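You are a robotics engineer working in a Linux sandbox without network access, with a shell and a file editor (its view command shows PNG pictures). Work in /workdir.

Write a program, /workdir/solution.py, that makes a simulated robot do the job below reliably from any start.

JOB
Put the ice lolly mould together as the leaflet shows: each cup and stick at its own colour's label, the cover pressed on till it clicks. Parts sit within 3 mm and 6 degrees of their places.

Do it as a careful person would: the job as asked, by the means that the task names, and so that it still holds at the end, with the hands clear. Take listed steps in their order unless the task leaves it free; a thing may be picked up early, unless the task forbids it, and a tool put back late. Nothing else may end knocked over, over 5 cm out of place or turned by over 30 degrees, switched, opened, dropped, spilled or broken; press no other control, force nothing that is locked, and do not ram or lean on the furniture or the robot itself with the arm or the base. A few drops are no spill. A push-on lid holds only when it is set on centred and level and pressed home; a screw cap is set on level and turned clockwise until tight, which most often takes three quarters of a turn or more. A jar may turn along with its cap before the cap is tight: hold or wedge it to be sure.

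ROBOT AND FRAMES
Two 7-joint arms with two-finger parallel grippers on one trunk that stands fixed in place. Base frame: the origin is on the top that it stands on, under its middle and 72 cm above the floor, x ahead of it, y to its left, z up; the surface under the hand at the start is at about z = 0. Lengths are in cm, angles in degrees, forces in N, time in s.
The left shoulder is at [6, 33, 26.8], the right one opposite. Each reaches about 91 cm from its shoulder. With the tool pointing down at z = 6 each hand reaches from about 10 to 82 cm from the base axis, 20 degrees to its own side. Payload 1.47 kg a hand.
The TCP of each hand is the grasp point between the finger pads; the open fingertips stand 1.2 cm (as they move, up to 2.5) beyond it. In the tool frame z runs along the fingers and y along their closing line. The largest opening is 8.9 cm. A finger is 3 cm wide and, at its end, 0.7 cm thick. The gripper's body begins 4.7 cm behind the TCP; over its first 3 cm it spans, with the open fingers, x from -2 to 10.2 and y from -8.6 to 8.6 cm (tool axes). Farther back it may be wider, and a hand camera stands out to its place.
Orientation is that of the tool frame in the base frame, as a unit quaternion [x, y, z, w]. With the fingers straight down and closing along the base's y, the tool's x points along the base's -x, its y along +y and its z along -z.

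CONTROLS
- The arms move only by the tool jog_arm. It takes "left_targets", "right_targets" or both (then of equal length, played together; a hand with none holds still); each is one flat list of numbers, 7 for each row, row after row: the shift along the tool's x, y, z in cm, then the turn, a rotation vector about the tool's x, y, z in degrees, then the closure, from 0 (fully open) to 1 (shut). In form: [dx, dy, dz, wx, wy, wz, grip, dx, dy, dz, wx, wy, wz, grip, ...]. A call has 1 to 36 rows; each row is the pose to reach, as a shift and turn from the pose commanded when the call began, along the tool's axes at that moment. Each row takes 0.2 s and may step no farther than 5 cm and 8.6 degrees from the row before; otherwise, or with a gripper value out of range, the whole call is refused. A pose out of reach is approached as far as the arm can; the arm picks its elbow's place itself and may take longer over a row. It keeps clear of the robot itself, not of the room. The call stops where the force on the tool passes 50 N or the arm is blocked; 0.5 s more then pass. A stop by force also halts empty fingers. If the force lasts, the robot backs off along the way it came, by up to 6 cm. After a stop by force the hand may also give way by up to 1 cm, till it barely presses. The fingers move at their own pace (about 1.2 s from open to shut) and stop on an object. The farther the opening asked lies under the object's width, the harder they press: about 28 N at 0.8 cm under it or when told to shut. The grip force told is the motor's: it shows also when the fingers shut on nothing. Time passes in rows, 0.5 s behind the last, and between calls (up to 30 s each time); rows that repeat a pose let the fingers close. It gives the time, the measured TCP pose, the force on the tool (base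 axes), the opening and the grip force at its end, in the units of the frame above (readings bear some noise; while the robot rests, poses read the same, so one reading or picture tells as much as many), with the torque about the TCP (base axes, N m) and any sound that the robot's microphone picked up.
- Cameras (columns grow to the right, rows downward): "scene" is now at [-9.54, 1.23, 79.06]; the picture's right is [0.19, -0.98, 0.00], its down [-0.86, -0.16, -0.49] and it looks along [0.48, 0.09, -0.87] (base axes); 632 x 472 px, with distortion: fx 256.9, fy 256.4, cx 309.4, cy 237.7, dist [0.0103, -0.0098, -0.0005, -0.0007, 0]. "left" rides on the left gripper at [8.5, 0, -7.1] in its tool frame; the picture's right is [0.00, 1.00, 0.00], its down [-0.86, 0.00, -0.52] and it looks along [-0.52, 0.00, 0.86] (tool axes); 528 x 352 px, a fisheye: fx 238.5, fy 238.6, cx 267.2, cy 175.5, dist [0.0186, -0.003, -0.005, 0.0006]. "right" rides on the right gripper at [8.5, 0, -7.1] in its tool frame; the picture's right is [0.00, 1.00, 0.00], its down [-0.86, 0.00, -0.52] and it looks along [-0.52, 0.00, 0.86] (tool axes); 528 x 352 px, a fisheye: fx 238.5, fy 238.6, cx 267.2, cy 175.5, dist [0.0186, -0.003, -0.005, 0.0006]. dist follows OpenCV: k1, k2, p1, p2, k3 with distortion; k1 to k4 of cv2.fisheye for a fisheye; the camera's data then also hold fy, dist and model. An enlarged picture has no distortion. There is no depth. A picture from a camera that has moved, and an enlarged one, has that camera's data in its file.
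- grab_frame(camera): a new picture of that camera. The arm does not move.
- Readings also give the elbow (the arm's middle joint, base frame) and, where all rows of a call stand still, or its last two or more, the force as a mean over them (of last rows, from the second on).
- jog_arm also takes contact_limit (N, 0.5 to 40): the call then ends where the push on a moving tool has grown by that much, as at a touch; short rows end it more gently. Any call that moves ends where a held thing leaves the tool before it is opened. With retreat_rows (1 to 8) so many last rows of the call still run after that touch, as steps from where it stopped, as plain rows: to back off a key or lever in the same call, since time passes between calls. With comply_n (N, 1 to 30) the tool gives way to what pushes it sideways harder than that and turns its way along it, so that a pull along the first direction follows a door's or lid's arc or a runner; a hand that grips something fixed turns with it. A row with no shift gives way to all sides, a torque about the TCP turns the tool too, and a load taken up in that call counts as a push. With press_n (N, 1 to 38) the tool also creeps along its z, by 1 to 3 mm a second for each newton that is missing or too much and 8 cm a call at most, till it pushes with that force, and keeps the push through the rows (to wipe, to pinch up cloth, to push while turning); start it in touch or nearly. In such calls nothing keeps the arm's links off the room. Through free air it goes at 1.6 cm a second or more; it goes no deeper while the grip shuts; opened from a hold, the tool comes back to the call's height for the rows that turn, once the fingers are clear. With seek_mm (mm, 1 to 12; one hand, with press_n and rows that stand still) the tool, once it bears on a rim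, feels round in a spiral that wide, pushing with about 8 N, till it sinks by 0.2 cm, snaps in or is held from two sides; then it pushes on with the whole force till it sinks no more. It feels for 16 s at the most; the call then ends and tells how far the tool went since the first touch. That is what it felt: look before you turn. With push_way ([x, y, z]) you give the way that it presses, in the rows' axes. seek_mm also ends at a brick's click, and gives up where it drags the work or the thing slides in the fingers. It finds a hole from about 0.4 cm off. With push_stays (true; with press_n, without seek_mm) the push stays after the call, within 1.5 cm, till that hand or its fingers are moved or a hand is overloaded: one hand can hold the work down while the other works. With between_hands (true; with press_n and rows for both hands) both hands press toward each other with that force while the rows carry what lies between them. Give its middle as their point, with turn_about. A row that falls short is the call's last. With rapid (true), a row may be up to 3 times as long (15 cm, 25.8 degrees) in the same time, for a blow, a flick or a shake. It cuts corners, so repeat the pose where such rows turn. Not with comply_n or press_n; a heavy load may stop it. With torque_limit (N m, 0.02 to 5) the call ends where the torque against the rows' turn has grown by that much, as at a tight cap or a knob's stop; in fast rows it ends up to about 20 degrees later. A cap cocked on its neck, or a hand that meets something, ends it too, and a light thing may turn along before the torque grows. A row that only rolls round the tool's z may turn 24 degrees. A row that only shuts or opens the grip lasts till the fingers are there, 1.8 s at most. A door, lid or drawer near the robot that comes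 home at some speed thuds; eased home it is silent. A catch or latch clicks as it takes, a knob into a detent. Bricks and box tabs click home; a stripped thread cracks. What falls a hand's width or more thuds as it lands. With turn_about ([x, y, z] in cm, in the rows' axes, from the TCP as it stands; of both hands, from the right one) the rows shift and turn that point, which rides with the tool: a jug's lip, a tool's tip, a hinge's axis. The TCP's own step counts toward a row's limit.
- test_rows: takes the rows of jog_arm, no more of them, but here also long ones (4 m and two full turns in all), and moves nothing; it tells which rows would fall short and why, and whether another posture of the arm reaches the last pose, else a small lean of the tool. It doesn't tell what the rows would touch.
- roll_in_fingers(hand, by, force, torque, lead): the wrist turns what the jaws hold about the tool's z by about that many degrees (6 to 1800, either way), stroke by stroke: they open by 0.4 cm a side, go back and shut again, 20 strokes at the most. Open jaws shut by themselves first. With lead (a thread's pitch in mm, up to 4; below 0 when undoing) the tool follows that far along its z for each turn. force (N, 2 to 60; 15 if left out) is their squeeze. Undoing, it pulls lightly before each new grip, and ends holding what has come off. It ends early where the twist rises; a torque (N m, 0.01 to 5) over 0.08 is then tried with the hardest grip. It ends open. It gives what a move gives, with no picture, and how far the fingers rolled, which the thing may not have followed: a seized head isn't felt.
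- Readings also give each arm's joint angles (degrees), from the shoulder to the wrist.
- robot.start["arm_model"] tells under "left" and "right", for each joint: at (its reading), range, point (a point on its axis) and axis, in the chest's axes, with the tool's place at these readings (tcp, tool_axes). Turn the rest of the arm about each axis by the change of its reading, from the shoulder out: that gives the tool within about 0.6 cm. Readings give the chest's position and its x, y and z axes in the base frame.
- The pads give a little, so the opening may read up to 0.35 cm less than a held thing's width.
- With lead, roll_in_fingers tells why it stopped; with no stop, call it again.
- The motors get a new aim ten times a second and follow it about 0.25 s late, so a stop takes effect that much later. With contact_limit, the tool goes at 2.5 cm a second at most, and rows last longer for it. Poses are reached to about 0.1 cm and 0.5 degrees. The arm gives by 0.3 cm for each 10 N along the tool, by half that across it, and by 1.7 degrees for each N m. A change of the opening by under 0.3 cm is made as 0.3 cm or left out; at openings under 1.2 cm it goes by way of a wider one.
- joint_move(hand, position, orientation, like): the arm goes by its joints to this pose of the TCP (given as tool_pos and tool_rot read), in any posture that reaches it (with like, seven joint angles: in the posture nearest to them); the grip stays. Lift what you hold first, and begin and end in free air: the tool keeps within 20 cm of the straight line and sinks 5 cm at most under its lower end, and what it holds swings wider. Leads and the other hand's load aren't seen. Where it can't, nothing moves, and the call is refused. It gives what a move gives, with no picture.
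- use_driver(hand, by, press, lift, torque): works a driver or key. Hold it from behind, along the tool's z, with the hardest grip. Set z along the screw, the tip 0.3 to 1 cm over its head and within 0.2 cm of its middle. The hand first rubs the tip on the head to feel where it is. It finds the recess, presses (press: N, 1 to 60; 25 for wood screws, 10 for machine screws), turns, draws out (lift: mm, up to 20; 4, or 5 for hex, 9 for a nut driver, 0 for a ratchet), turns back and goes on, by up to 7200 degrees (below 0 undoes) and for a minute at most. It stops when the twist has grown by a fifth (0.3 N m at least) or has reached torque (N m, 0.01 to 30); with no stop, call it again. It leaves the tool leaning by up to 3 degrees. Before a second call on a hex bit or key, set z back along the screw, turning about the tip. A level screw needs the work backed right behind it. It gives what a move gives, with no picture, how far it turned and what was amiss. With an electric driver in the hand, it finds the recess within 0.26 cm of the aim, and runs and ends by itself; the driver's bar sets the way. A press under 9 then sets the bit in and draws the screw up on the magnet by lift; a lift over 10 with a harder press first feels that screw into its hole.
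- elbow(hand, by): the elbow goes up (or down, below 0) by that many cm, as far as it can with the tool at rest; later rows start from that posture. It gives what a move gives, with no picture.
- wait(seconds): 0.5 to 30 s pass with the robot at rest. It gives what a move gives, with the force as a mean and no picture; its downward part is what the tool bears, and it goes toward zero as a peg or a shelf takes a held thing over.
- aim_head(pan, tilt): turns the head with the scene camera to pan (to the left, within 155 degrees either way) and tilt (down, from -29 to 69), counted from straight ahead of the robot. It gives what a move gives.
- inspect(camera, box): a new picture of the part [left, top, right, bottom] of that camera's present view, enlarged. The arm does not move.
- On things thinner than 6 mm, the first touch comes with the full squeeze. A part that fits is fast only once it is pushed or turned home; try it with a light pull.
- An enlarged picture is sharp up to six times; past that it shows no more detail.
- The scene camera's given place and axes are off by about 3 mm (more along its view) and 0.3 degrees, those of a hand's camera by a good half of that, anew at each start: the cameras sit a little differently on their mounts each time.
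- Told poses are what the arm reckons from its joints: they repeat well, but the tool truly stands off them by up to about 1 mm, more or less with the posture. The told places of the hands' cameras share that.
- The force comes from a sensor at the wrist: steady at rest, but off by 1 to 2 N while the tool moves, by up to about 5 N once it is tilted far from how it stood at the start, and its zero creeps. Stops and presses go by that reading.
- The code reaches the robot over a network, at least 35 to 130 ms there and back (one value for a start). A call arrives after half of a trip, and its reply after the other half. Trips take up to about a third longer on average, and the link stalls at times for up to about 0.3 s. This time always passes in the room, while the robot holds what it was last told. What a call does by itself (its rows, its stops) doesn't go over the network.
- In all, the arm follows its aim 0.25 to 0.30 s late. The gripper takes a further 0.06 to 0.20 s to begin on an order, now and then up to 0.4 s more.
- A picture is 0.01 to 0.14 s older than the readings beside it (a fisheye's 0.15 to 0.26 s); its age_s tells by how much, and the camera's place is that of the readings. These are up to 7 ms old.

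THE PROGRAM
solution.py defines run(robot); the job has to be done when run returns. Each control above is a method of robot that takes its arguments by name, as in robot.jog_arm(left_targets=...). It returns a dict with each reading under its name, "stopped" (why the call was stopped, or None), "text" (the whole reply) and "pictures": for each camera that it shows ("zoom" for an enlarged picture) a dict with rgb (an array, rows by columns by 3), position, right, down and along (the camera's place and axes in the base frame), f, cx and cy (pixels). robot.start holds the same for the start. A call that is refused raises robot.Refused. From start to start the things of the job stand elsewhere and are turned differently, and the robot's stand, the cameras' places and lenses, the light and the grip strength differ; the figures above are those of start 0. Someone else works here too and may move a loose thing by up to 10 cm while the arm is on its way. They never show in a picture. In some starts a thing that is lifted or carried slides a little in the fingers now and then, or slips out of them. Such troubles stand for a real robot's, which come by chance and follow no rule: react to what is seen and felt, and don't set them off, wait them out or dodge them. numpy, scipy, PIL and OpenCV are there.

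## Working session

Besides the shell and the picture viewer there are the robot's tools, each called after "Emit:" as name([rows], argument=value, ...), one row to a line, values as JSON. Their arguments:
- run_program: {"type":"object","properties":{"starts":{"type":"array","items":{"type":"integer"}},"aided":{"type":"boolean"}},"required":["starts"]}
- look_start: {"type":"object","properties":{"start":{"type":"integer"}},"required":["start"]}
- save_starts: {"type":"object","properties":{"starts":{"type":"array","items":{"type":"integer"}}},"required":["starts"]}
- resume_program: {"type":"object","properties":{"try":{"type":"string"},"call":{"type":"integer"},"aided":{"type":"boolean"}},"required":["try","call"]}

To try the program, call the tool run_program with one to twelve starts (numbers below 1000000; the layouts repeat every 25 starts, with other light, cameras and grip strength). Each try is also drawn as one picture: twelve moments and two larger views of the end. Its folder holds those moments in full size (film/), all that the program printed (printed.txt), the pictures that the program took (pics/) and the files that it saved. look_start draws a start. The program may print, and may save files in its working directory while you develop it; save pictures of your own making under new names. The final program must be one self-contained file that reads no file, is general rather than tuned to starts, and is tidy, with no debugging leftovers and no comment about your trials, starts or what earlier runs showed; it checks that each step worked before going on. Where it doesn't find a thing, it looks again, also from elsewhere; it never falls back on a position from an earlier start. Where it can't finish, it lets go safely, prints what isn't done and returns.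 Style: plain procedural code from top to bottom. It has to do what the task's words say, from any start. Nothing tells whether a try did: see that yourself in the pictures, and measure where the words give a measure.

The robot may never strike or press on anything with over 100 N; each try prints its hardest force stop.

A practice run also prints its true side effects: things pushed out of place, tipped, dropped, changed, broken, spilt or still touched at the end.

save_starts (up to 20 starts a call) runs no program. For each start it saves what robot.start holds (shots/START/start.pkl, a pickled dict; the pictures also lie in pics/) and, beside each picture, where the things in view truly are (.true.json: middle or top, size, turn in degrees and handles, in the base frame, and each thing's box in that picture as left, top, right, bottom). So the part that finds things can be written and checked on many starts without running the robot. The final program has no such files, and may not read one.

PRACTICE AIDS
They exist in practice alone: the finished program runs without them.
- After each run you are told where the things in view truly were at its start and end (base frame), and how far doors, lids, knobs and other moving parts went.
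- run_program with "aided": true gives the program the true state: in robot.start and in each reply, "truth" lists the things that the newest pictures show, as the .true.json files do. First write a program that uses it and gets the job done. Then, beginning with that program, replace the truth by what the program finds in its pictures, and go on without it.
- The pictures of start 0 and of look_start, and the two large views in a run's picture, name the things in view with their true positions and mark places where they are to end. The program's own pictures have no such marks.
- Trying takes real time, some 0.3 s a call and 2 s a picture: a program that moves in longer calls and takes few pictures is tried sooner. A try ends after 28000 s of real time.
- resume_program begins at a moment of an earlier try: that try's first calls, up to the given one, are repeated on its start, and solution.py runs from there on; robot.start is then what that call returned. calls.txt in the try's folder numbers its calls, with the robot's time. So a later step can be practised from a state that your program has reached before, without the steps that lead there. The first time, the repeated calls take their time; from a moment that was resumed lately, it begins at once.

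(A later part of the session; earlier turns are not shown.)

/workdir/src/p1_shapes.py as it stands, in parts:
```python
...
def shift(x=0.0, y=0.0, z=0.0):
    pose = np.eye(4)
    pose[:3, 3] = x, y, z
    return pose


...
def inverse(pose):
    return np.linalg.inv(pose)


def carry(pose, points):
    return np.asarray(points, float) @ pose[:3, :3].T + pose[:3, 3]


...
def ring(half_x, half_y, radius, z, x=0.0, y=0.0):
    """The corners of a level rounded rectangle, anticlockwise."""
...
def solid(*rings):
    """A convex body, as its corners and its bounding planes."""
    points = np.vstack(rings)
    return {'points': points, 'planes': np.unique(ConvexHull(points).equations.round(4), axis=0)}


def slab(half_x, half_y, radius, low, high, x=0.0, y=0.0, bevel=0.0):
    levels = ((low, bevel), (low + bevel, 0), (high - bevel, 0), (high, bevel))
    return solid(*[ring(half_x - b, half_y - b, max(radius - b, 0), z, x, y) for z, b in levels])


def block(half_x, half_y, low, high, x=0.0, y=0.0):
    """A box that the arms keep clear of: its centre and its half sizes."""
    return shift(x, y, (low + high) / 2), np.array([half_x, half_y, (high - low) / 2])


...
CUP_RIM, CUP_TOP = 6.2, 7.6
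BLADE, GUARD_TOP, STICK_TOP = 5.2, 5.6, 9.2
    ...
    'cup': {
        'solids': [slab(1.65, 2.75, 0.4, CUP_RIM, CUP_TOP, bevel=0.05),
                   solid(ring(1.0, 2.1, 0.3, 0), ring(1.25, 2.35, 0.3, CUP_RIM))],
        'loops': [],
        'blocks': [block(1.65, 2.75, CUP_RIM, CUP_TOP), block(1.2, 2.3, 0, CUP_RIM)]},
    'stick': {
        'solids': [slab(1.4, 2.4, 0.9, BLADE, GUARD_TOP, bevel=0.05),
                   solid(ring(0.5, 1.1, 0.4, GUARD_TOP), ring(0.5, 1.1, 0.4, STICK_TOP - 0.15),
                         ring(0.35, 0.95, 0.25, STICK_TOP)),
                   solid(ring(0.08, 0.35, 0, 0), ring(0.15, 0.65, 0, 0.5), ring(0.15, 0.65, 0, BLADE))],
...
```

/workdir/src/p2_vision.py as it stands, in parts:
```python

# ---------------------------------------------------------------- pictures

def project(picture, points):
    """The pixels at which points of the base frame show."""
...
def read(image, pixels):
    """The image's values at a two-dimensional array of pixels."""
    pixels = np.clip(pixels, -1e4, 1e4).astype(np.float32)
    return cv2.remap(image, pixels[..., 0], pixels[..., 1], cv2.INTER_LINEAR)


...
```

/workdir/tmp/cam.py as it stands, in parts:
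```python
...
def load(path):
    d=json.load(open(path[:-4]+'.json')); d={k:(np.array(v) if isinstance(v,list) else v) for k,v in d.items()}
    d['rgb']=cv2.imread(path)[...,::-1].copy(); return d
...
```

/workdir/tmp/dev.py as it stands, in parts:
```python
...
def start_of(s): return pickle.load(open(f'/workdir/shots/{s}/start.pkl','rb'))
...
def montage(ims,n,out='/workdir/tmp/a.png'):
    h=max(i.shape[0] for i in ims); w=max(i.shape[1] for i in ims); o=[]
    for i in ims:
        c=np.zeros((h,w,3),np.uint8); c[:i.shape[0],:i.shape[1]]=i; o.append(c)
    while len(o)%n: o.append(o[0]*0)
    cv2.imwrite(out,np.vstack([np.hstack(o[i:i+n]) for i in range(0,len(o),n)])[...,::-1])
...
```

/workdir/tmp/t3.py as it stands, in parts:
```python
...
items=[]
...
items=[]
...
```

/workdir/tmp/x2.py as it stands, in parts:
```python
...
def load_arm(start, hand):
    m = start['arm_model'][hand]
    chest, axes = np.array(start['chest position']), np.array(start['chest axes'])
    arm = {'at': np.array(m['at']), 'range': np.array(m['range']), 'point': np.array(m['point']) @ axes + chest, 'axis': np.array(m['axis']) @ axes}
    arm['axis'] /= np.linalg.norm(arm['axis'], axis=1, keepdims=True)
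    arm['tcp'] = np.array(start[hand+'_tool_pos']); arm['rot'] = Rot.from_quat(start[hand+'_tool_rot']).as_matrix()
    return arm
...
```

View /workdir/tmp/a.png

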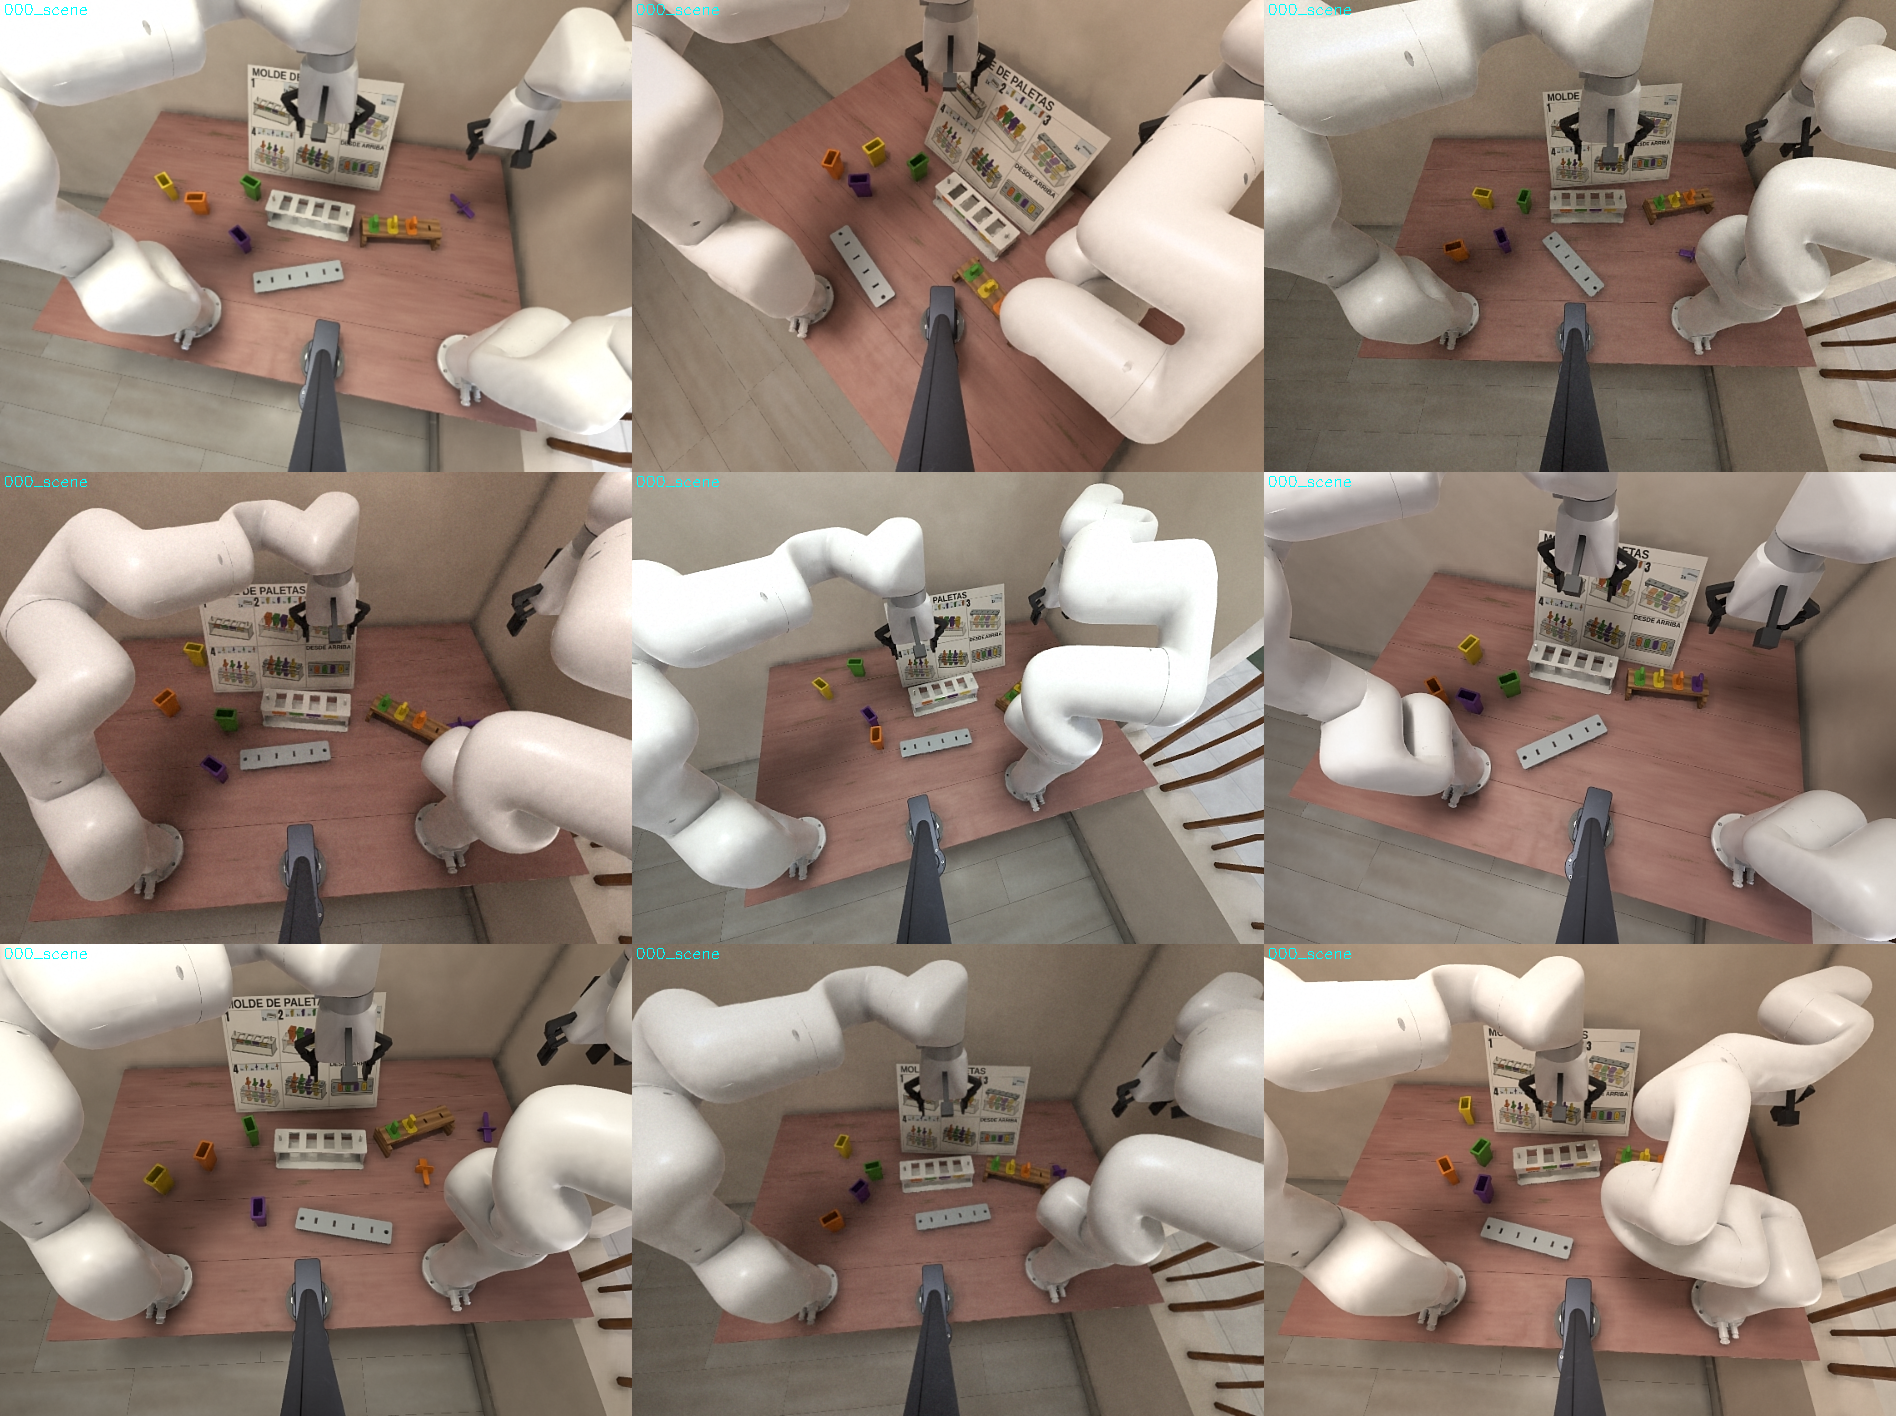

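```bash
cd /workdir && python3 - <<'E'
import re
s=open('src/p1_shapes.py').read()
s=s.replace("""[slab(1.65, 2.75, 0.4, CUP_RIM, CUP_TOP, bevel=0.05),
                   solid(ring(1.0, 2.1, 0.3, 0), ring(1.25, 2.35, 0.3, CUP_RIM))]""","""[slab(1.66, 2.76, 0.3, CUP_RIM, CUP_TOP, bevel=0.05),
                   solid(ring(1.16, 2.12, 0.3, 0), ring(1.32, 2.4, 0.3, CUP_RIM))]""")
s=s.replace("block(1.2, 2.3, 0, CUP_RIM)","block(1.25, 2.3, 0, CUP_RIM)")
s=s.replace("slab(1.4, 2.4, 0.9, BLADE","slab(1.4, 2.4, 0.8, BLADE").replace("STICK_TOP - 0.15),\n                         ring(0.35, 0.95, 0.25, STICK_TOP))","STICK_TOP - 0.2),\n                         ring(0.3, 0.9, 0.2, STICK_TOP))")
open('src/p1_shapes.py','w').write(s)
import pickle,numpy as np
np.set_printoptions(precision=2,suppress=True,linewidth=200)
for k in (0,6):
    d=pickle.load(open(f'shots/{k}/start.pkl','rb'))
    for h in ('left','right'):
        m=d['arm_model'][h]
        print(h,{a:(b if a in('at','range','tcp','tool_axes') else '') for a,b in m.items()}); print(np.hstack([m['point'],m['axis']]))
print(d.keys()); print(d['pictures']['scene'].keys())
E
cat tmp/cam.py; cat tmp/t3.py; cat runs/009_start1/pics/107_zoom.json
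```

```text
left {'at': [60.9, -21.73, -22.04, 119.39, -8.03, 80.95, -138.43], 'range': [[-175.0, 175.0], [-116.0, 118.0], [-175.0, 175.0], [-3.0, 181.0], [-175.0, 175.0], [-95.0, 178.0], [-175.0, 175.0]], 'point': '', 'axis': '', 'slides': '', 'tcp': [37.25, 11.99, 6.55], 'tool_axes': [[-1.0, -0.0001, 0.0003], [-0.0001, 1.0, -0.0011], [-0.0003, -0.0011, -1.0]]}
[[ 6.   33.    0.    0.    0.   -1.  ]
 [ 6.   33.    0.    0.87  0.49  0.  ]
 [ 0.72 42.48 27.22  0.18 -0.32 -0.93]
 [ 4.64 39.49 29.02  0.64  0.76 -0.14]
 [31.57 17.06 31.23 -0.74  0.66  0.16]
 [31.57 17.06 31.23  0.66  0.75 -0.  ]
 [37.26 12.01 21.53  0.    0.    1.  ]]
right {'at': [19.38, -26.88, -4.08, 130.52, -1.98, 76.21, -163.9], 'range': [[-175.0, 175.0], [-116.0, 118.0], [-175.0, 175.0], [-3.0, 181.0], [-175.0, 175.0], [-95.0, 178.0], [-175.0, 175.0]], 'point': '', 'axis': '', 'slides': '', 'tcp': [39.17, -24.56, 3.26], 'tool_axes': [[-1.0, -0.0019, -0.0022], [-0.0019, 1.0, -0.0009], [0.0022, -0.0009, -1.0]]}
[[  6.   -33.     0.     0.     0.     1.  ]
 [  6.   -33.     0.    -0.33   0.94   0.  ]
 [ -6.5  -37.4   26.14  -0.43  -0.15   0.89]
 [ -1.97 -36.2   28.5   -0.27   0.96   0.03]
 [ 31.82 -26.66  27.93   0.93   0.27  -0.24]
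 [ 31.82 -26.66  27.93  -0.28   0.96  -0.  ]
 [ 39.14 -24.54  18.24   0.    -0.    -1.  ]]
left {'at': [27.17, 9.32, 13.98, 95.5, -2.3, 75.48, -138.47], 'range': [[-175.0, 175.0], [-116.0, 118.0], [-175.0, 175.0], [-3.0, 181.0], [-175.0, 175.0], [-95.0, 178.0], [-175.0, 175.0]], 'point': '', 'axis': '', 'slides': '', 'tcp': [46.26, -0.68, 2.31], 'tool_axes': [[-1.0, 0.0005, 0.0004], [0.0005, 1.0, 0.0001], [-0.0004, 0.0001, -1.0]]}
[[ 6.   33.    0.    0.    0.   -1.  ]
 [ 6.   33.    0.    0.46  0.89  0.  ]
 [10.22 30.83 28.92 -0.14  0.07 -0.99]
 [14.11 27.41 28.09  0.66  0.75 -0.04]
 [40.58  4.36 26.99 -0.72  0.64  0.25]
 [40.58  4.36 26.99  0.66  0.75 -0.  ]
 [46.27 -0.68 17.29  0.   -0.    1.  ]]
right {'at': [-55.13, -61.09, 19.6, 140.81, 17.42, 98.38, 137.3], 'range': [[-175.0, 175.0], [-116.0, 118.0], [-175.0, 175.0], [-3.0, 181.0], [-175.0, 175.0], [-95.0, 178.0], [-175.0, 175.0]], 'point': '', 'axis': '', 'slides': '', 'tcp': [25.43, -38.61, 6.16], 'tool_axes': [[-1.0, 0.0006, -0.0024], [0.0006, 1.0, 0.0013], [0.0024, 0.0013, -1.0]]}
[[  6.   -33.     0.     0.     0.     1.  ]
 [  6.   -33.     0.     0.82   0.57   0.  ]
 [ -8.67 -11.96  14.17  -0.5    0.72   0.48]
 [ -5.85 -12.91  18.5    0.68   0.67  -0.29]
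 [ 19.79 -33.49  30.84   0.73  -0.67   0.15]
 [ 19.79 -33.49  30.84   0.68   0.73   0.  ]
 [ 25.39 -38.63  21.14   0.     0.    -1.  ]]
dict_keys(['stopped', 'text', 'time_s', 'left_tool_pos', 'left_tool_rot', 'left_wrist_force', 'left_torque', 'left_grip_width', 'left_gripper_force', 'left_joint angles', 'left_elbow', 'right_tool_pos', 'right_tool_rot', 'right_wrist_force', 'right_torque', 'right_grip_width', 'right_gripper_force', 'right_joint angles', 'right_elbow', 'chest position', 'chest axes', 'head pan, tilt', 'pictures', 'arm_model'])
dict_keys(['position', 'right', 'down', 'along', 'f', 'cx', 'cy', 'fy', 'dist', 'model', 'age_s', 'rgb'])
import numpy as np, cv2, json, pickle
def load(path):
    d=json.load(open(path[:-4]+'.json')); d={k:(np.array(v) if isinstance(v,list) else v) for k,v in d.items()}
    d['rgb']=cv2.imread(path)[...,::-1].copy(); return d
def project(pic,P):
    P=np.asarray(P,float); d=P-pic['position']
    x,y,z=d@pic['right'],d@pic['down'],d@pic['along']
    m=pic.get('model')
    if m=='fisheye':
        r=np.hypot(x,y)+1e-12; t=np.arctan2(r,z); k=pic['dist']
        s=t*(1+k[0]*t**2+k[1]*t**4+k[2]*t**6+k[3]*t**8)/r; x,y=x*s,y*s
    else:
        x,y=x/z,y/z
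        if m=='radial':
            k=pic['dist']; r2=x*x+y*y; s=1+k[0]*r2+k[1]*r2**2+k[4]*r2**3
            x,y=x*s+2*k[2]*x*y+k[3]*(r2+2*x*x),y*s+k[2]*(r2+2*y*y)+2*k[3]*x*y
    return np.stack([pic['cx']+pic['f']*x,pic['cy']+pic.get('fy',pic['f'])*y],-1)
def rectify(pic,origin,u,v,nu,nv):
    a,b=np.meshgrid(np.arange(nu),np.arange(nv))
    P=np.array(origin)+a[...,None]*np.array(u)+b[...,None]*np.array(v)
    q=project(pic,P).astype(np.float32)
    return cv2.remap(pic['rgb'],q[...,0],q[...,1],cv2.INTER_CUBIC)
exec(open('/workdir/tmp/dims.py').read())
T0,T1=truth_things(0),truth_things(1)
def cup(x,a): return {'solids':[slab(x[0],2.76,x[1],x[7],7.6,bevel=.05),solid(ring(x[2],x[3],x[4],0),ring(x[5],x[6],x[4],x[7]))],'loops':[]}
items=[]
for n in ('019','021','024','026'):
    pic=load(f'runs/007_start1/pics/{n}_zoom.png'); p,q=fit_resting(pic,SHAPES['cup'],T1['yellow cup'],'yellow',height=.3); items.append((pic,p,'yellow',(),0))
x,P=tune(cup,[1.65,.4,1,2.1,.3,1.25,2.35,6.2],items)
for p in P: print(desc(p))
def stick(x,a): return {'solids':[slab(1.4,2.4,x[0],5.2,x[1],bevel=.05),solid(ring(.5,x[2],x[3],x[1]),ring(.5,x[2],x[3],9.2-x[4]),ring(.5-x[4],x[2]-x[4],x[3]-x[4],9.2)),solid(ring(x[5],x[6],0,0),ring(x[7],x[8],0,x[9]),ring(x[7],x[8],0,5.2))],'loops':[]}
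items=[]
for run,n,name,T in [('005_start0',n,'green stick',T0) for n in ('036','038','047')]:
    pic=load(f'runs/{run}/pics/{n}_zoom.png'); p,q=fit_resting(pic,SHAPES['stick'],T[name],'green',height=.3); items.append((pic,p,'green',(),0))
st=[(SHAPES['stand'],T0['stand'])]
for n in ('049','051'):
  for c in('yellow','purple'):
    pic=load(f'runs/005_start0/pics/{n}_zoom.png'); p,q=fit_resting(pic,SHAPES['stick'],T0[c+' stick'],c,st,height=.3); items.append((pic,p,c,st,0))
pic=load('runs/009_start1/pics/107_zoom.png'); T=tool_of(pic); fs=[(finger_shape(1.0),T)]
p,q=fit(pic,SHAPES['stick'],T@shift(z=8.7)@turn(x=180)@turn(z=90),T,[.5,.5,.5,1,3,1],'green',fs); print(q); items.append((pic,p,'green',fs,0))
x,P=tune(stick,[.9,5.6,1.1,.4,.15,.08,.35,.15,.65,.5],items,rot=1)
def fing(x,w):
    tip=np.sqrt(5.5**2-((w-x[0])/2)**2)-3.0; up=turn(x=90)
    layers=((x[1],2.1,x[2],x[3],x[4],2.1),(x[5],x[11],x[2],0,x[3],x[11]+x[6]),(.8,2.6,x[7],x[4],x[8],2.6+x[9]))
    return {'loops':[],'solids':[solid(*[carry(up,ring(hx,hz,r,s*(w/2+x[10]+d),y=tip-b)) for d in (i,o)]) for hx,hz,r,i,o,b in layers for s in(-1,1)]}
items=[]
for n,w in (('080',0),('083',2.2),('085',4.47),('087',6.67),('089',8.88)):
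    pic=load(f'runs/009_start1/pics/{n}_zoom.png'); T=tool_of(pic); items.append((pic,T@shift(.06,0,-.34),'dark',[({'solids':[slab(4,10,0,-8,tip_reach(w)-4.0)]},T@shift(z=-.3))],w))
x,P=tune(fing,[1.8,1.6,.4,.2,.7,1.5,.1,.6,1.45,.8,0,2.0],items,shared=True,rot=.1)
montage([show_fit(it[0],fing(x,it[4]),p,'dark',it[3]) for it,p in zip(items,P)][::2],3)
{"position": [29.44, 7.93, 25.44], "right": [0.0524, 0.9987, 0.0016], "down": [0.8562, -0.0456, 0.5147], "along": [0.5141, -0.0257, -0.8574], "f": 624.2, "cx": 264.5, "cy": 217.7, "age_s": 0.247}
```

```bash
cd /workdir && cat runs/009_start1/printed.txt | cut -c1-260 | head -90; cat runs/008_start1/printed.txt | cut -c1-260 | head -40
```

```text
dict_keys(['stopped', 'text', 'time_s', 'left_tool_pos', 'left_tool_rot', 'left_wrist_force', 'left_torque', 'left_grip_width', 'left_gripper_force', 'left_joint angles', 'left_elbow', 'right_tool_pos', 'right_tool_rot', 'right_wrist_force', 'right_torque', 'r
move left [38.13  9.69  9.97] err [0.   0.01 0.09] [0. 0. 0.] F [-0.1, 0.0, -0.3] w 7.55 0.1 None [38.4, -1.8, -2.3, 142.3, -0.3, 39.5, -56.8] t 118.1
    ["left joints allow a turn about the tool's z of: [110.0, -230.0]"]
move left [38.13  9.69 21.97] err [0.   0.06 0.07] [-0.24  0.25 -0.  ] F [-0.3, 0.2, -0.1] w 0.0 22.7 None [37.7, -13.3, -1.8, 132.2, -0.2, 61.1, -57.0] t 120.5
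move left [38.13  9.69 12.47] err [-0.06  0.04  0.07] [0. 0. 0.] F [-0.2, 0.2, -0.2] w 0.0 22.2 None [37.3, -5.0, -1.3, 141.0, -0.3, 44.1, -56.8] t 122.2
move left [38.13  9.69  9.97] err [ 0.02 -0.04  1.44] [-0.08 -0.08 -0.  ] F [-0.6, 0.3, 1.8] w 0.0 22.3 stopped in row 5 (left hand): the force on the tool changed by as much as was asked; the commanded pose now lies on the row's line, as far along as the tool
    ["left joints allow a turn about the tool's z of: [120.0, -230.0]", "stopped in row 5 (left hand): the force on the tool changed by as much as was asked; the commanded pose now lies on the row's line, as far along as the tool got"]
move left [38.13  9.69 24.97] err [-0.01  0.08 -0.03] [0.17 0.16 0.  ] F [-0.1, 0.1, -0.4] w 0.0 22.3 None [36.5, -14.7, -0.6, 128.6, -0.3, 66.2, -56.9] t 126.1
jm left [30 40 22] like [-18. -46.   1. 156.   1.  70. 163.] dq [-2.  -0.1  1.8  0.   1.4 -0.  -1.4] err [-0.01  0.   -0.03] [-0.11 -0.11  0.  ] fk [ 0.04 -0.05  0.02] None 131.1
move left [30 40 22] err [ 0.   -0.01 -0.01] [-0.11 -0.11 -0.11] F [-0.1, 0.0, 0.2] w 0.0 22.6 None [-19.7, -46.2, 2.9, 155.8, 2.3, 70.3, 161.4] t 132.6
move left [30 40 22] err [ 0.   -0.01 -0.02] [-0.11 -0.11 -0.11] F [-0.1, 0.0, 0.3] w 2.2 0.0 None [-19.7, -46.2, 2.9, 155.8, 2.3, 70.3, 161.4] t 134.5
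move left [30 40 22] err [ 0.   -0.01 -0.02] [-0.11 -0.11 -0.11] F [0.0, 0.0, 0.1] w 4.47 0.0 None [-19.7, -46.2, 2.9, 155.8, 2.3, 70.3, 161.4] t 136.4
move left [30 40 22] err [ 0.   -0.01 -0.03] [-0.11 -0.11 -0.11] F [-0.1, -0.1, 0.3] w 6.67 0.1 None [-19.7, -46.2, 2.9, 155.8, 2.3, 70.3, 161.4] t 138.5
move left [30 40 22] err [ 0.   -0.01 -0.03] [-0.11 -0.11 -0.11] F [-0.2, 0.1, 0.2] w 8.88 0.0 None [-19.7, -46.2, 2.9, 155.8, 2.3, 70.3, 161.4] t 140.6
jm right [36.2 -8.1 20. ] like [  44.  -13.   -4.  135.   -1.   58. -147.] dq [-0.7 -0.2  0.6  0.1  0.2 -0.  -0.1] err [ 0.02 -0.09  0.02] [ 0.11  0.01 -0.23] fk [-0.03  0.03  0.02] None 142.9
move right [36.2 -8.1 20. ] err [ 0.    0.   -0.02] [ 0.11  0.01 -0.23] F [0.3, -0.2, -0.6] w 2.65 0.0 None [43.3, -13.1, -3.7, 135.6, -0.9, 57.5, -146.6] t 146.1
move right [36.2 -8.1  9.3] err [ 0.   -0.02 -0.02] [ 0.11  0.01 -0.23] F [0.2, -0.5, -0.2] w 2.65 0.0 None [43.0, -1.7, -3.5, 143.8, -0.1, 37.9, -147.3] t 148.0
move right [36.2 -8.1  9.3] err [-0.01 -0.04 -0.03] [ 0.11  0.01 -0.23] F [0.2, -0.5, -0.4] w 1.0 27.7 None [43.0, -1.7, -3.6, 143.9, -0.1, 37.9, -147.3] t 150.4
move right [36.2 -8.1 20. ] err [-0.03  0.    0.05] [ 0.11  0.01 -0.23] F [0.1, -0.3, -0.9] w 1.0 28.3 None [42.5, -13.2, -2.9, 135.6, -0.7, 57.6, -146.7] t 153.2
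jm right [28.   7.4 25. ] like [  59.   -3.    2.  116.    0.   66. -116.] dq [-8.5 -0.   8.4  0.1  0.5  0.1 -0.5] err [-0.02 -0.04 -0.02] [0.01 0.23 0.14] fk [-0.06 -0.05 -0.07] None 155.4
jm left [28.  17.3 30. ] like [ 36. -65. -30. 161.  22.  64. 100.] dq [-0.6  0.5  0.7 -0.1  0.8  0.2 -0.6] err [ 0.01 -0.08  0.02] [ 0.13  0.   -0.  ] fk [0.03 0.03 0.01] None 157.4
3.40 times; it has an f, cx and cy of its own
jm left [28.  26.8 40.3] like [ 22. -57. -31. 139.  24.  91.  94.] dq [ 0.9 -0.7 -0.3  0.2 -0.6 -0.6  0.8] err [0.01 0.04 0.03] [ 0.06 -0.15  0.25] fk [ 0.02 -0.04 -0.05] None 158.9
2.18 times; it has an f, cx and cy of its own
jm left [30 40 25] like [-18. -47.   1. 151.   1.  76. 163.] dq [-1.8  0.1  1.4 -0.1  1.1  0.1 -1.2] err [-0.02  0.01 -0.02] [-0.23  0.11  0.11] fk [ 0.06 -0.    0.06] None 161.1
jm right [38.   7.4 21. ] like [  50.   10.    2.  108.   -0.   62. -125.] dq [-4.8  0.   5.1  0.  -0.8  0.1  0.6] err [-0.07 -0.    0.02] [0.01 0.23 0.14] fk [ 0.02 -0.06 -0.02] None 162.9
move right [37.98  7.4  18.3 ] err [ 0.05 -0.    0.1 ] [0.01 0.23 0.02] F [0.1, -0.5, -0.5] w 1.0 28.0 None [45.0, 11.2, 7.0, 110.6, -1.4, 58.4, -124.4] t 164.7
move right [37.98  7.4  12.  ] err [0.01 0.06 0.43] [0.01 0.23 0.02] F [0.3, -0.5, 0.8] w 1.0 27.8 stopped in row 13 (right hand): the force on the tool changed by as much as was asked; the commanded pose now lies on the row's line, as far along as the tool go
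    ["right joints allow a turn about the tool's z of: [340.0, -50.0]", "stopped in row 13 (right hand): the force on the tool changed by as much as was asked; the commanded pose now lies on the row's line, as far along as the tool got"]
move right [37.99  7.46 12.43] err [ 0.    0.   -0.01] [0. 0. 0.] F [0.5, 0.0, -0.1] w 2.67 0.0 None [49.2, 15.8, 2.5, 114.9, -0.7, 49.4, -124.9] t 170.0
move right [37.99  7.46 24.43] err [-0.07 -0.03 -0.01] [0. 0. 0.] F [-0.1, -0.6, -0.5] w 2.67 0.1 None [48.0, 8.1, 3.9, 104.4, -0.5, 67.6, -125.0] t 172.1
   truth {'name': 'green lolly stick', 'centre': [38.0, 7.5, 8.4], 'size': [2.8, 4.8, 9.2], 'yaw': -93.0, 'tilt': 0, 'foot_top_z': [3.8, 13.0]}
posture into the wall
jm right [ 25 -10  20] like [ -15.  -60.   53.  148.   44.   81. -170.] dq [ 4.2  4.  -2.3  0.7 -3.1 -3.4  3.1] err [ 0.03 -0.03  0.03] [ 0.34  0.11 -0.11] fk [-0.05 -0.01  0.02] None 174.2
[-14.98, -24.6, 46.21]
through leaflet
jm left [62 45 14] like [-13.  24.   1.  99.  -0.  56. 168.] dq [ 1.4  0.2 -1.6 -0.3  1.   0.3 -0.6] err [ 0.03 -0.03 -0.02] [-0.34  0.11  0.  ] fk [0.04 0.01 0.03] None 176.6
refused it found no way there; nothing moved [  43.   56.    0.   49.   -0.   72. -136.] [False False False False False]
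   truth {'name': 'leaflet', 'centre': [62.3, 11.4, 13.3], 'size': [42.0, 19.3, 26.5], 'yaw': -91.0, 'tilt': 0, 'foot_top_z': [0.0, 26.5]}
jm left [35.3 41.9 20. ] like [-21. -31.   4. 150.   2.  61. 172.] dq [-1.5 -0.2  1.3  0.2  1.  -0.2 -1. ] err [-0.01  0.   -0.03] [-0.09 -0.24 -0.22] fk [ 0.01 -0.    0.02] None 6.9
move left [35.3 41.9  8.7] err [0.02 0.05 0.02] [-0.09 -0.24 -0.22] F [-0.4, 0.1, -0.1] w 7.6 0.0 None [-23.5, -17.2, 7.1, 160.7, 3.7, 36.3, 171.0] t 8.7
move left [35.3 41.9  8.7] err [0.01 0.04 0.02] [-0.09 -0.24 -0.22] F [-0.4, 0.1, 0.0] w 5.53 27.7 None [-23.5, -17.2, 7.1, 160.7, 3.7, 36.3, 171.1] t 11.1
move left [35.3 41.9 21. ] err [ 0.01 -0.02  0.08] [-0.09 -0.24 -0.22] F [0.0, 0.1, -0.5] w 5.53 27.7 None [-22.4, -32.2, 4.9, 149.1, 3.1, 62.8, 171.1] t 13.1
jm left [37.7  2.8 21. ] like [ 42.  -5.   2. 125.   0.  59. -50.] dq [-7.7  0.1  7.6 -0.2  0.8  0.  -0.4] err [-0.04 -0.08 -0.03] [0.   0.   0.08] fk [ 0.01 -0.09  0.05] None 18.3
move left [37.74  2.81 17.  ] err [ 0.   -0.01 -0.02] [0.   0.   0.25] F [-0.3, -0.1, -0.1] w 5.53 27.6 None [33.8, -1.9, 9.7, 129.2, 0.4, 52.7, -49.5] t 19.4
move left [37.74  2.81  8.5 ] err [ 0.02 -0.04  1.  ] [0.   0.   0.25] F [-0.5, 0.2, 0.6] w 5.53 28.2 stopped in row 9 (left hand): the force on the tool changed by as much as was asked; the commanded pose now lies on the row's line, as far along as the tool g
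    ["left joints allow a turn about the tool's z of: [130.0, -220.0]", "stopped in row 9 (left hand): the force on the tool changed by as much as was asked; the commanded pose now lies on the row's line, as far along as the tool got"]
move left [37.76  2.77  9.5 ] err [0. 0. 0.] [0. 0. 0.] F [-0.1, 0.0, -0.2] w 7.55 0.0 None [33.6, 6.1, 10.0, 133.9, -1.6, 40.1, -48.0] t 25.5
move left [37.76  2.77 21.5 ] err [-0.02  0.01  0.  ] [0. 0. 0.] F [-0.2, 0.1, -0.3] w 7.55 0.2 None [33.0, -5.2, 10.4, 124.8, 1.1, 60.3, -50.0] t 27.3
jm left [43.6 28.3 20. ] like [  6. -16.   1. 138.   0.  58. 165.] dq [-2.3 -0.   2.2 -0.1  0.7  0.1 -0.6] err [0.01 0.01 0.02] [-0.11  0.02  0.1 ] fk [-0.   -0.02  0.03] None 32.4
move left [43.6 28.3  8.7] err [-0.01  0.    0.01] [-0.09  0.13 -0.01] F [-0.2, 0.3, 0.0] w 7.55 0.1 None [3.1, -3.0, 4.0, 146.5, 0.4, 36.6, 164.7] t 34.2
move left [43.6 28.3  8.7] err [-0.03  0.   -0.01] [-0.09  0.13 -0.01] F [-0.2, 0.3, 0.1] w 5.47 28.3 None [3.1, -3.0, 4.0, 146.6, 0.4, 36.5, 164.7] t 36.6
move left [43.6 28.3 21. ] err [-0.03  0.04  0.04] [-0.09  0.13 -0.01] F [-0.3, -0.1, -0.6] w 5.47 27.9 None [2.7, -16.3, 4.1, 136.7, 1.4, 59.7, 163.9] t 38.6
jm left [38.   7.4 21. ] like [ 37. -10.   1. 131.   0.  59. -55.] dq [ 1.1  0.2 -0.9 -0.1 -0.4  0.   0.3] err [-0.03 -0.01 -0.05] [ 0.24 -0.09  0.  ] fk [ 0.01 -0.06 -0.01] None 43.7
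move left [37.98  7.4  17.  ] err [ 0.03 -0.04  0.02] [ 0.24 -0.09  0.08] F [-0.4, 0.0, -0.3] w 5.47 28.0 None [38.0, -7.1, 0.8, 134.8, -0.1, 52.3, -54.1] t 44.7
move left [37.98  7.4   8.5 ] err [ 0.01 -0.05  0.98] [ 0.24 -0.09  0.08] F [-0.4, -0.1, 0.6] w 5.47 27.6 stopped in row 9 (left hand): the force on the tool changed by as much as was asked; the commanded pose now lies on the row's line, as far along as the to
    ["left joints allow a turn about the tool's z of: [120.0, -230.0]", "stopped in row 9 (left hand): the force on the tool changed by as much as was asked; the commanded pose now lies on the row's line, as far along as the tool got"]
move left [37.99  7.35  9.48] err [0.02 0.01 0.  ] [0. 0. 0.] F [-0.3, 0.1, -0.2] w 7.55 0.0 None [37.5, 1.3, 1.3, 139.9, -0.3, 38.9, -53.9] t 50.5
move left [37.99  7.35 21.48] err [-0.02  0.1   0.  ] [0. 0. 0.] F [0.1, 0.0, -0.3] w 7.55 0.0 None [36.9, -10.6, 1.7, 130.6, 0.2, 60.0, -54.4] t 52.5
jm left [26.  26.4 20. ] like [ 17. -57.   1. 164.   1.  73. 160.] dq [-2.6 -0.2  2.6  0.   2.   0.1 -1.8] err [-0.03 -0.03  0.03] [ 0.18 -0.18  0.02] fk [ 0.   -0.03 -0.04] None 57.5
move left [26.  26.4  8.7] err [-0.03  0.    0.03] [ 0.18 -0.18 -0.09] F [-0.3, 0.2, 0.2] w 7.55 0.0 None [14.9, -44.3, 5.0, 177.9, 4.6, 46.4, 158.3] t 59.3
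move left [26.  26.4  8.7] err [-0.05  0.01  0.02] [ 0.18 -0.18 -0.09] F [-0.3, 0.2, 0.1] w 5.47 28.3 None [14.9, -44.4, 5.0, 178.0, 4.6, 46.4, 158.3] t 61.7
move left [26.  26.4 21. ] err [-0.08  0.03  0.  ] [ 0.18 -0.18 -0.09] F [-0.5, 0.2, -0.3] w 5.47 27.3 None [13.9, -57.1, 3.8, 162.2, 3.1, 74.9, 158.0] t 63.8
jm left [38.2 12.  21. ] like [ 32. -15.   1. 136.   0.  59. -60.] dq [ 0.9  0.1 -0.8 -0.1 -0.3  0.1  0.1] err [-0.01  0.01  0.04] [ 0.    0.   -0.08] fk [-0.   -0.03 -0.04] None 68.8
move left [38.22 12.   17.  ] err [ 0.02 -0.02  0.01] [ 0.16 -0.    0.  ] F [-0.5, 0.1, -0.1] w 5.47 27.9 None [32.8, -11.9, 0.3, 139.7, 0.0, 52.3, -60.0] t 69.8
move left [38.22 12.    8.5 ] err [ 0.03 -0.01  0.99] [0.08 0.08 0.  ] F [-0.2, -0.1, 0.8] w 5.47 27.7 stopped in row 9 (left hand): the force on the tool changed by as much as was asked; the commanded pose now lies on the row's line, as far along as the tool 
    ["left joints allow a turn about the tool's z of: [110.0, -230.0]", "stopped in row 9 (left hand): the force on the tool changed by as much as was asked; the commanded pose now lies on the row's line, as far along as the tool got"]
move left [38.25 11.99  9.49] err [0. 0. 0.] [0. 0. 0.] F [-0.2, 0.2, 0.2] w 7.55 0.0 None [32.5, -3.1, 0.6, 144.9, 0.0, 38.2, -60.0] t 75.6
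move left [38.25 11.99 21.49] err [-0.11  0.04 -0.02] [-0.08 -0.08  0.  ] F [0.0, 0.1, 0.0] w 7.55 0.1 None [32.1, -15.5, 0.9, 135.3, 0.3, 60.3, -60.2] t 77.7
jm left [39.4 52.9 20. ] like [-33. -14.   2. 136.   1.  58. 106.] dq [ 2.3 -0.1 -2.2  0.1 -0.5 -0.1  0.4] err [-0.05 -0.01 -0.07] [-0.19 -0.17  0.18] fk [ 0.01 -0.02  0.04] None 81.7
move left [39.4 52.9  8.7] err [-0.02 -0.02 -0.02] [-0.15 -0.06  0.04] F [-0.1, 0.0, 0.2] w 7.55 0.1 None [-30.6, -1.3, -0.3, 144.6, 0.3, 36.7, 105.9] t 83.5
move left [39.4 52.9  8.7] err [-0.03 -0.03 -0.02] [-0.15 -0.06  0.04] F [-0.1, -0.1, 0.1] w 5.47 28.6 None [-30.6, -1.3, -0.3, 144.6, 0.3, 36.7, 105.9] t 85.9
move left [39.4 52.9 21. ] err [ 0.   -0.04 -0.05] [-0.15 -0.06  0.04] F [-0.3, 0.3, -0.5] w 5.47 28.0 None [-30.3, -14.2, -0.5, 135.0, 0.1, 59.3, 106.2] t 87.9
jm left [38.5 16.6 21. ] like [ 26. -19.   1. 140.   0.  60. -66.] dq [-1.9 -0.   1.8  0.   0.7 -0.1 -0.3] err [ 0.01 -0.01  0.  ] [-0.08 -0.08  0.25] fk [-0.01 -0.06 -0.02] None 92.1
move left [38.46 16.59 17.  ] err [-0.   -0.02 -0.08] [ 0.08  0.08 -0.24] F [-0.1, 0.1, -0.1] w 5.47 27.7 None [24.4, -16.0, 2.4, 143.7, 0.8, 52.4, -67.0] t 93.1
move left [38.46 16.59  8.5 ] err [ 0.03 -0.    0.97] [ 0.    0.   -0.24] F [-0.3, 0.0, 0.7] w 5.47 27.4 stopped in row 9 (left hand): the force on the tool changed by as much as was asked; the commanded pose now lies on the row's line, as far along as the too
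    ["left joints allow a turn about the tool's z of: [110.0, -240.0]", "stopped in row 9 (left hand): the force on the tool changed by as much as was asked; the commanded pose now lies on the row's line, as far along as the tool got"]
move left [38.49 16.59  9.47] err [0. 0. 0.] [0. 0. 0.] F [-0.2, 0.3, -0.1] w 7.55 0.1 None [24.2, -6.8, 2.7, 149.1, 0.4, 37.7, -66.7] t 99.2
move left [38.49 16.59 21.47] err [-0.03  0.02  0.  ] [-0.   -0.16  0.  ] F [-0.2, 0.2, -0.4] w 7.55 0.1 None [24.2, -19.7, 2.4, 139.0, 0.9, 60.6, -67.1] t 101.0
```

```bash
cd /workdir && cat > tmp/t4.py <<'E'
exec(open('/workdir/tmp/dev.py').read())
np.set_printoptions(precision=2,suppress=True,linewidth=200)
def arm_of(start, hand):
    model=start['arm_model'][hand]; chest=np.eye(4); chest[:3,:3]=np.transpose(start['chest axes']); chest[:3,3]=start['chest position']
    arm={'at':np.array(model['at']),'point':carry(chest,model['point']),'axis':np.array(model['axis'])@chest[:3,:3].T}
    arm['axis']/=np.linalg.norm(arm['axis'],axis=1,keepdims=True)
    arm['link']=np.tile(np.eye(4),(7,1,1))
    arm['link']=inverse(links(arm,np.array([[0,0,0,180,0,0,0.]]))[0])@shift(*arm['point'][0])
    return arm
def links(arm,q):
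    pose,out=np.eye(4),[]
    for j in range(7):
        step=np.tile(np.eye(4),(len(q),1,1))
        step[:,:3,:3]=Rotation.from_rotvec(np.outer(q[:,j]-arm['at'][j],arm['axis'][j]),degrees=True).as_matrix()
        step[:,:3,3]=arm['point'][j]-step[:,:3,:3]@arm['point'][j]
        pose=pose@step; out.append(pose@arm['link'][j])
    return np.stack(out,1)
RODS=[(0,(0,0,-9),(0,0,0),5),(0,(0,-1,0),(0,3,0),5),(1,(0,7,0),(0,7,5),5),(1,(0,7,5),(0,0,15),4.8),
      (2,(0,0,15),(0,0,24),4.6),(2,(5.25,0,29.3),(5.25,-2.5,29.3),4.6),(3,(5.25,-7,29.3),(13,-7,22),4.5),(3,(13,-7,22),(13,0,14),4.5),
      (4,(13,0,14),(13,0,3),4.5),(4,(13,3,3),(13,5,-5),3.8),(5,(13,0,-5),(20.6,0,-3),4.2),(5,(20.6,0,-3),(20.6,0,-12),4.2)]
if __name__=='__main__':
    ims=[]
    for s in (0,6,13,14,24,19):
        st=start_of(s); pic=st['pictures']['scene']; im=cv2.resize(pic['rgb'],None,fx=1.3,fy=1.3)
        for h in('left','right'):
            arm=arm_of(st,h); L=links(arm,np.array([st[h+'_joint angles']]))[0]
            if s==0: print(h,[carry(inverse(L[j]),arm['point'][j]) for j in range(7)],carry(inverse(L[6]),st[h+'_tool_pos']))
            sph=np.random.default_rng(0).normal(size=(300,3)); sph/=np.linalg.norm(sph,axis=1,keepdims=True)
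            for j,a,b,r in RODS:
                P=carry(L[j],np.vstack([a+r*sph,b+r*sph])); px=project(pic,P)*1.3
                cv2.polylines(im,[cv2.convexHull(px.astype(np.float32)).astype(np.int32)],True,[(255,0,0),(0,160,0),(0,0,255)][j%3],1,cv2.LINE_AA)
        ims.append(im)
    montage(ims,2)
E
python3 tmp/t4.py
```

```text
left [array([0., 0., 0.]), array([-0.,  0.,  0.]), array([-0.02,  0.  , 29.3 ]), array([ 5.24,  0.01, 29.32]), array([13.01,  0.02, -4.93]), array([12.98,  0.02, -4.93]), array([ 20.59,  -0.05, -14.64])] [ 20.61  -0.07 -29.64]
right [array([ 0., -0.,  0.]), array([0., 0., 0.]), array([ 0.01,  0.  , 29.31]), array([ 5.25,  0.  , 29.29]), array([12.99, -0.  , -4.96]), array([13.02, -0.  , -4.97]), array([ 20.61,  -0.01, -14.68])] [ 20.65  -0.02 -29.67]
```

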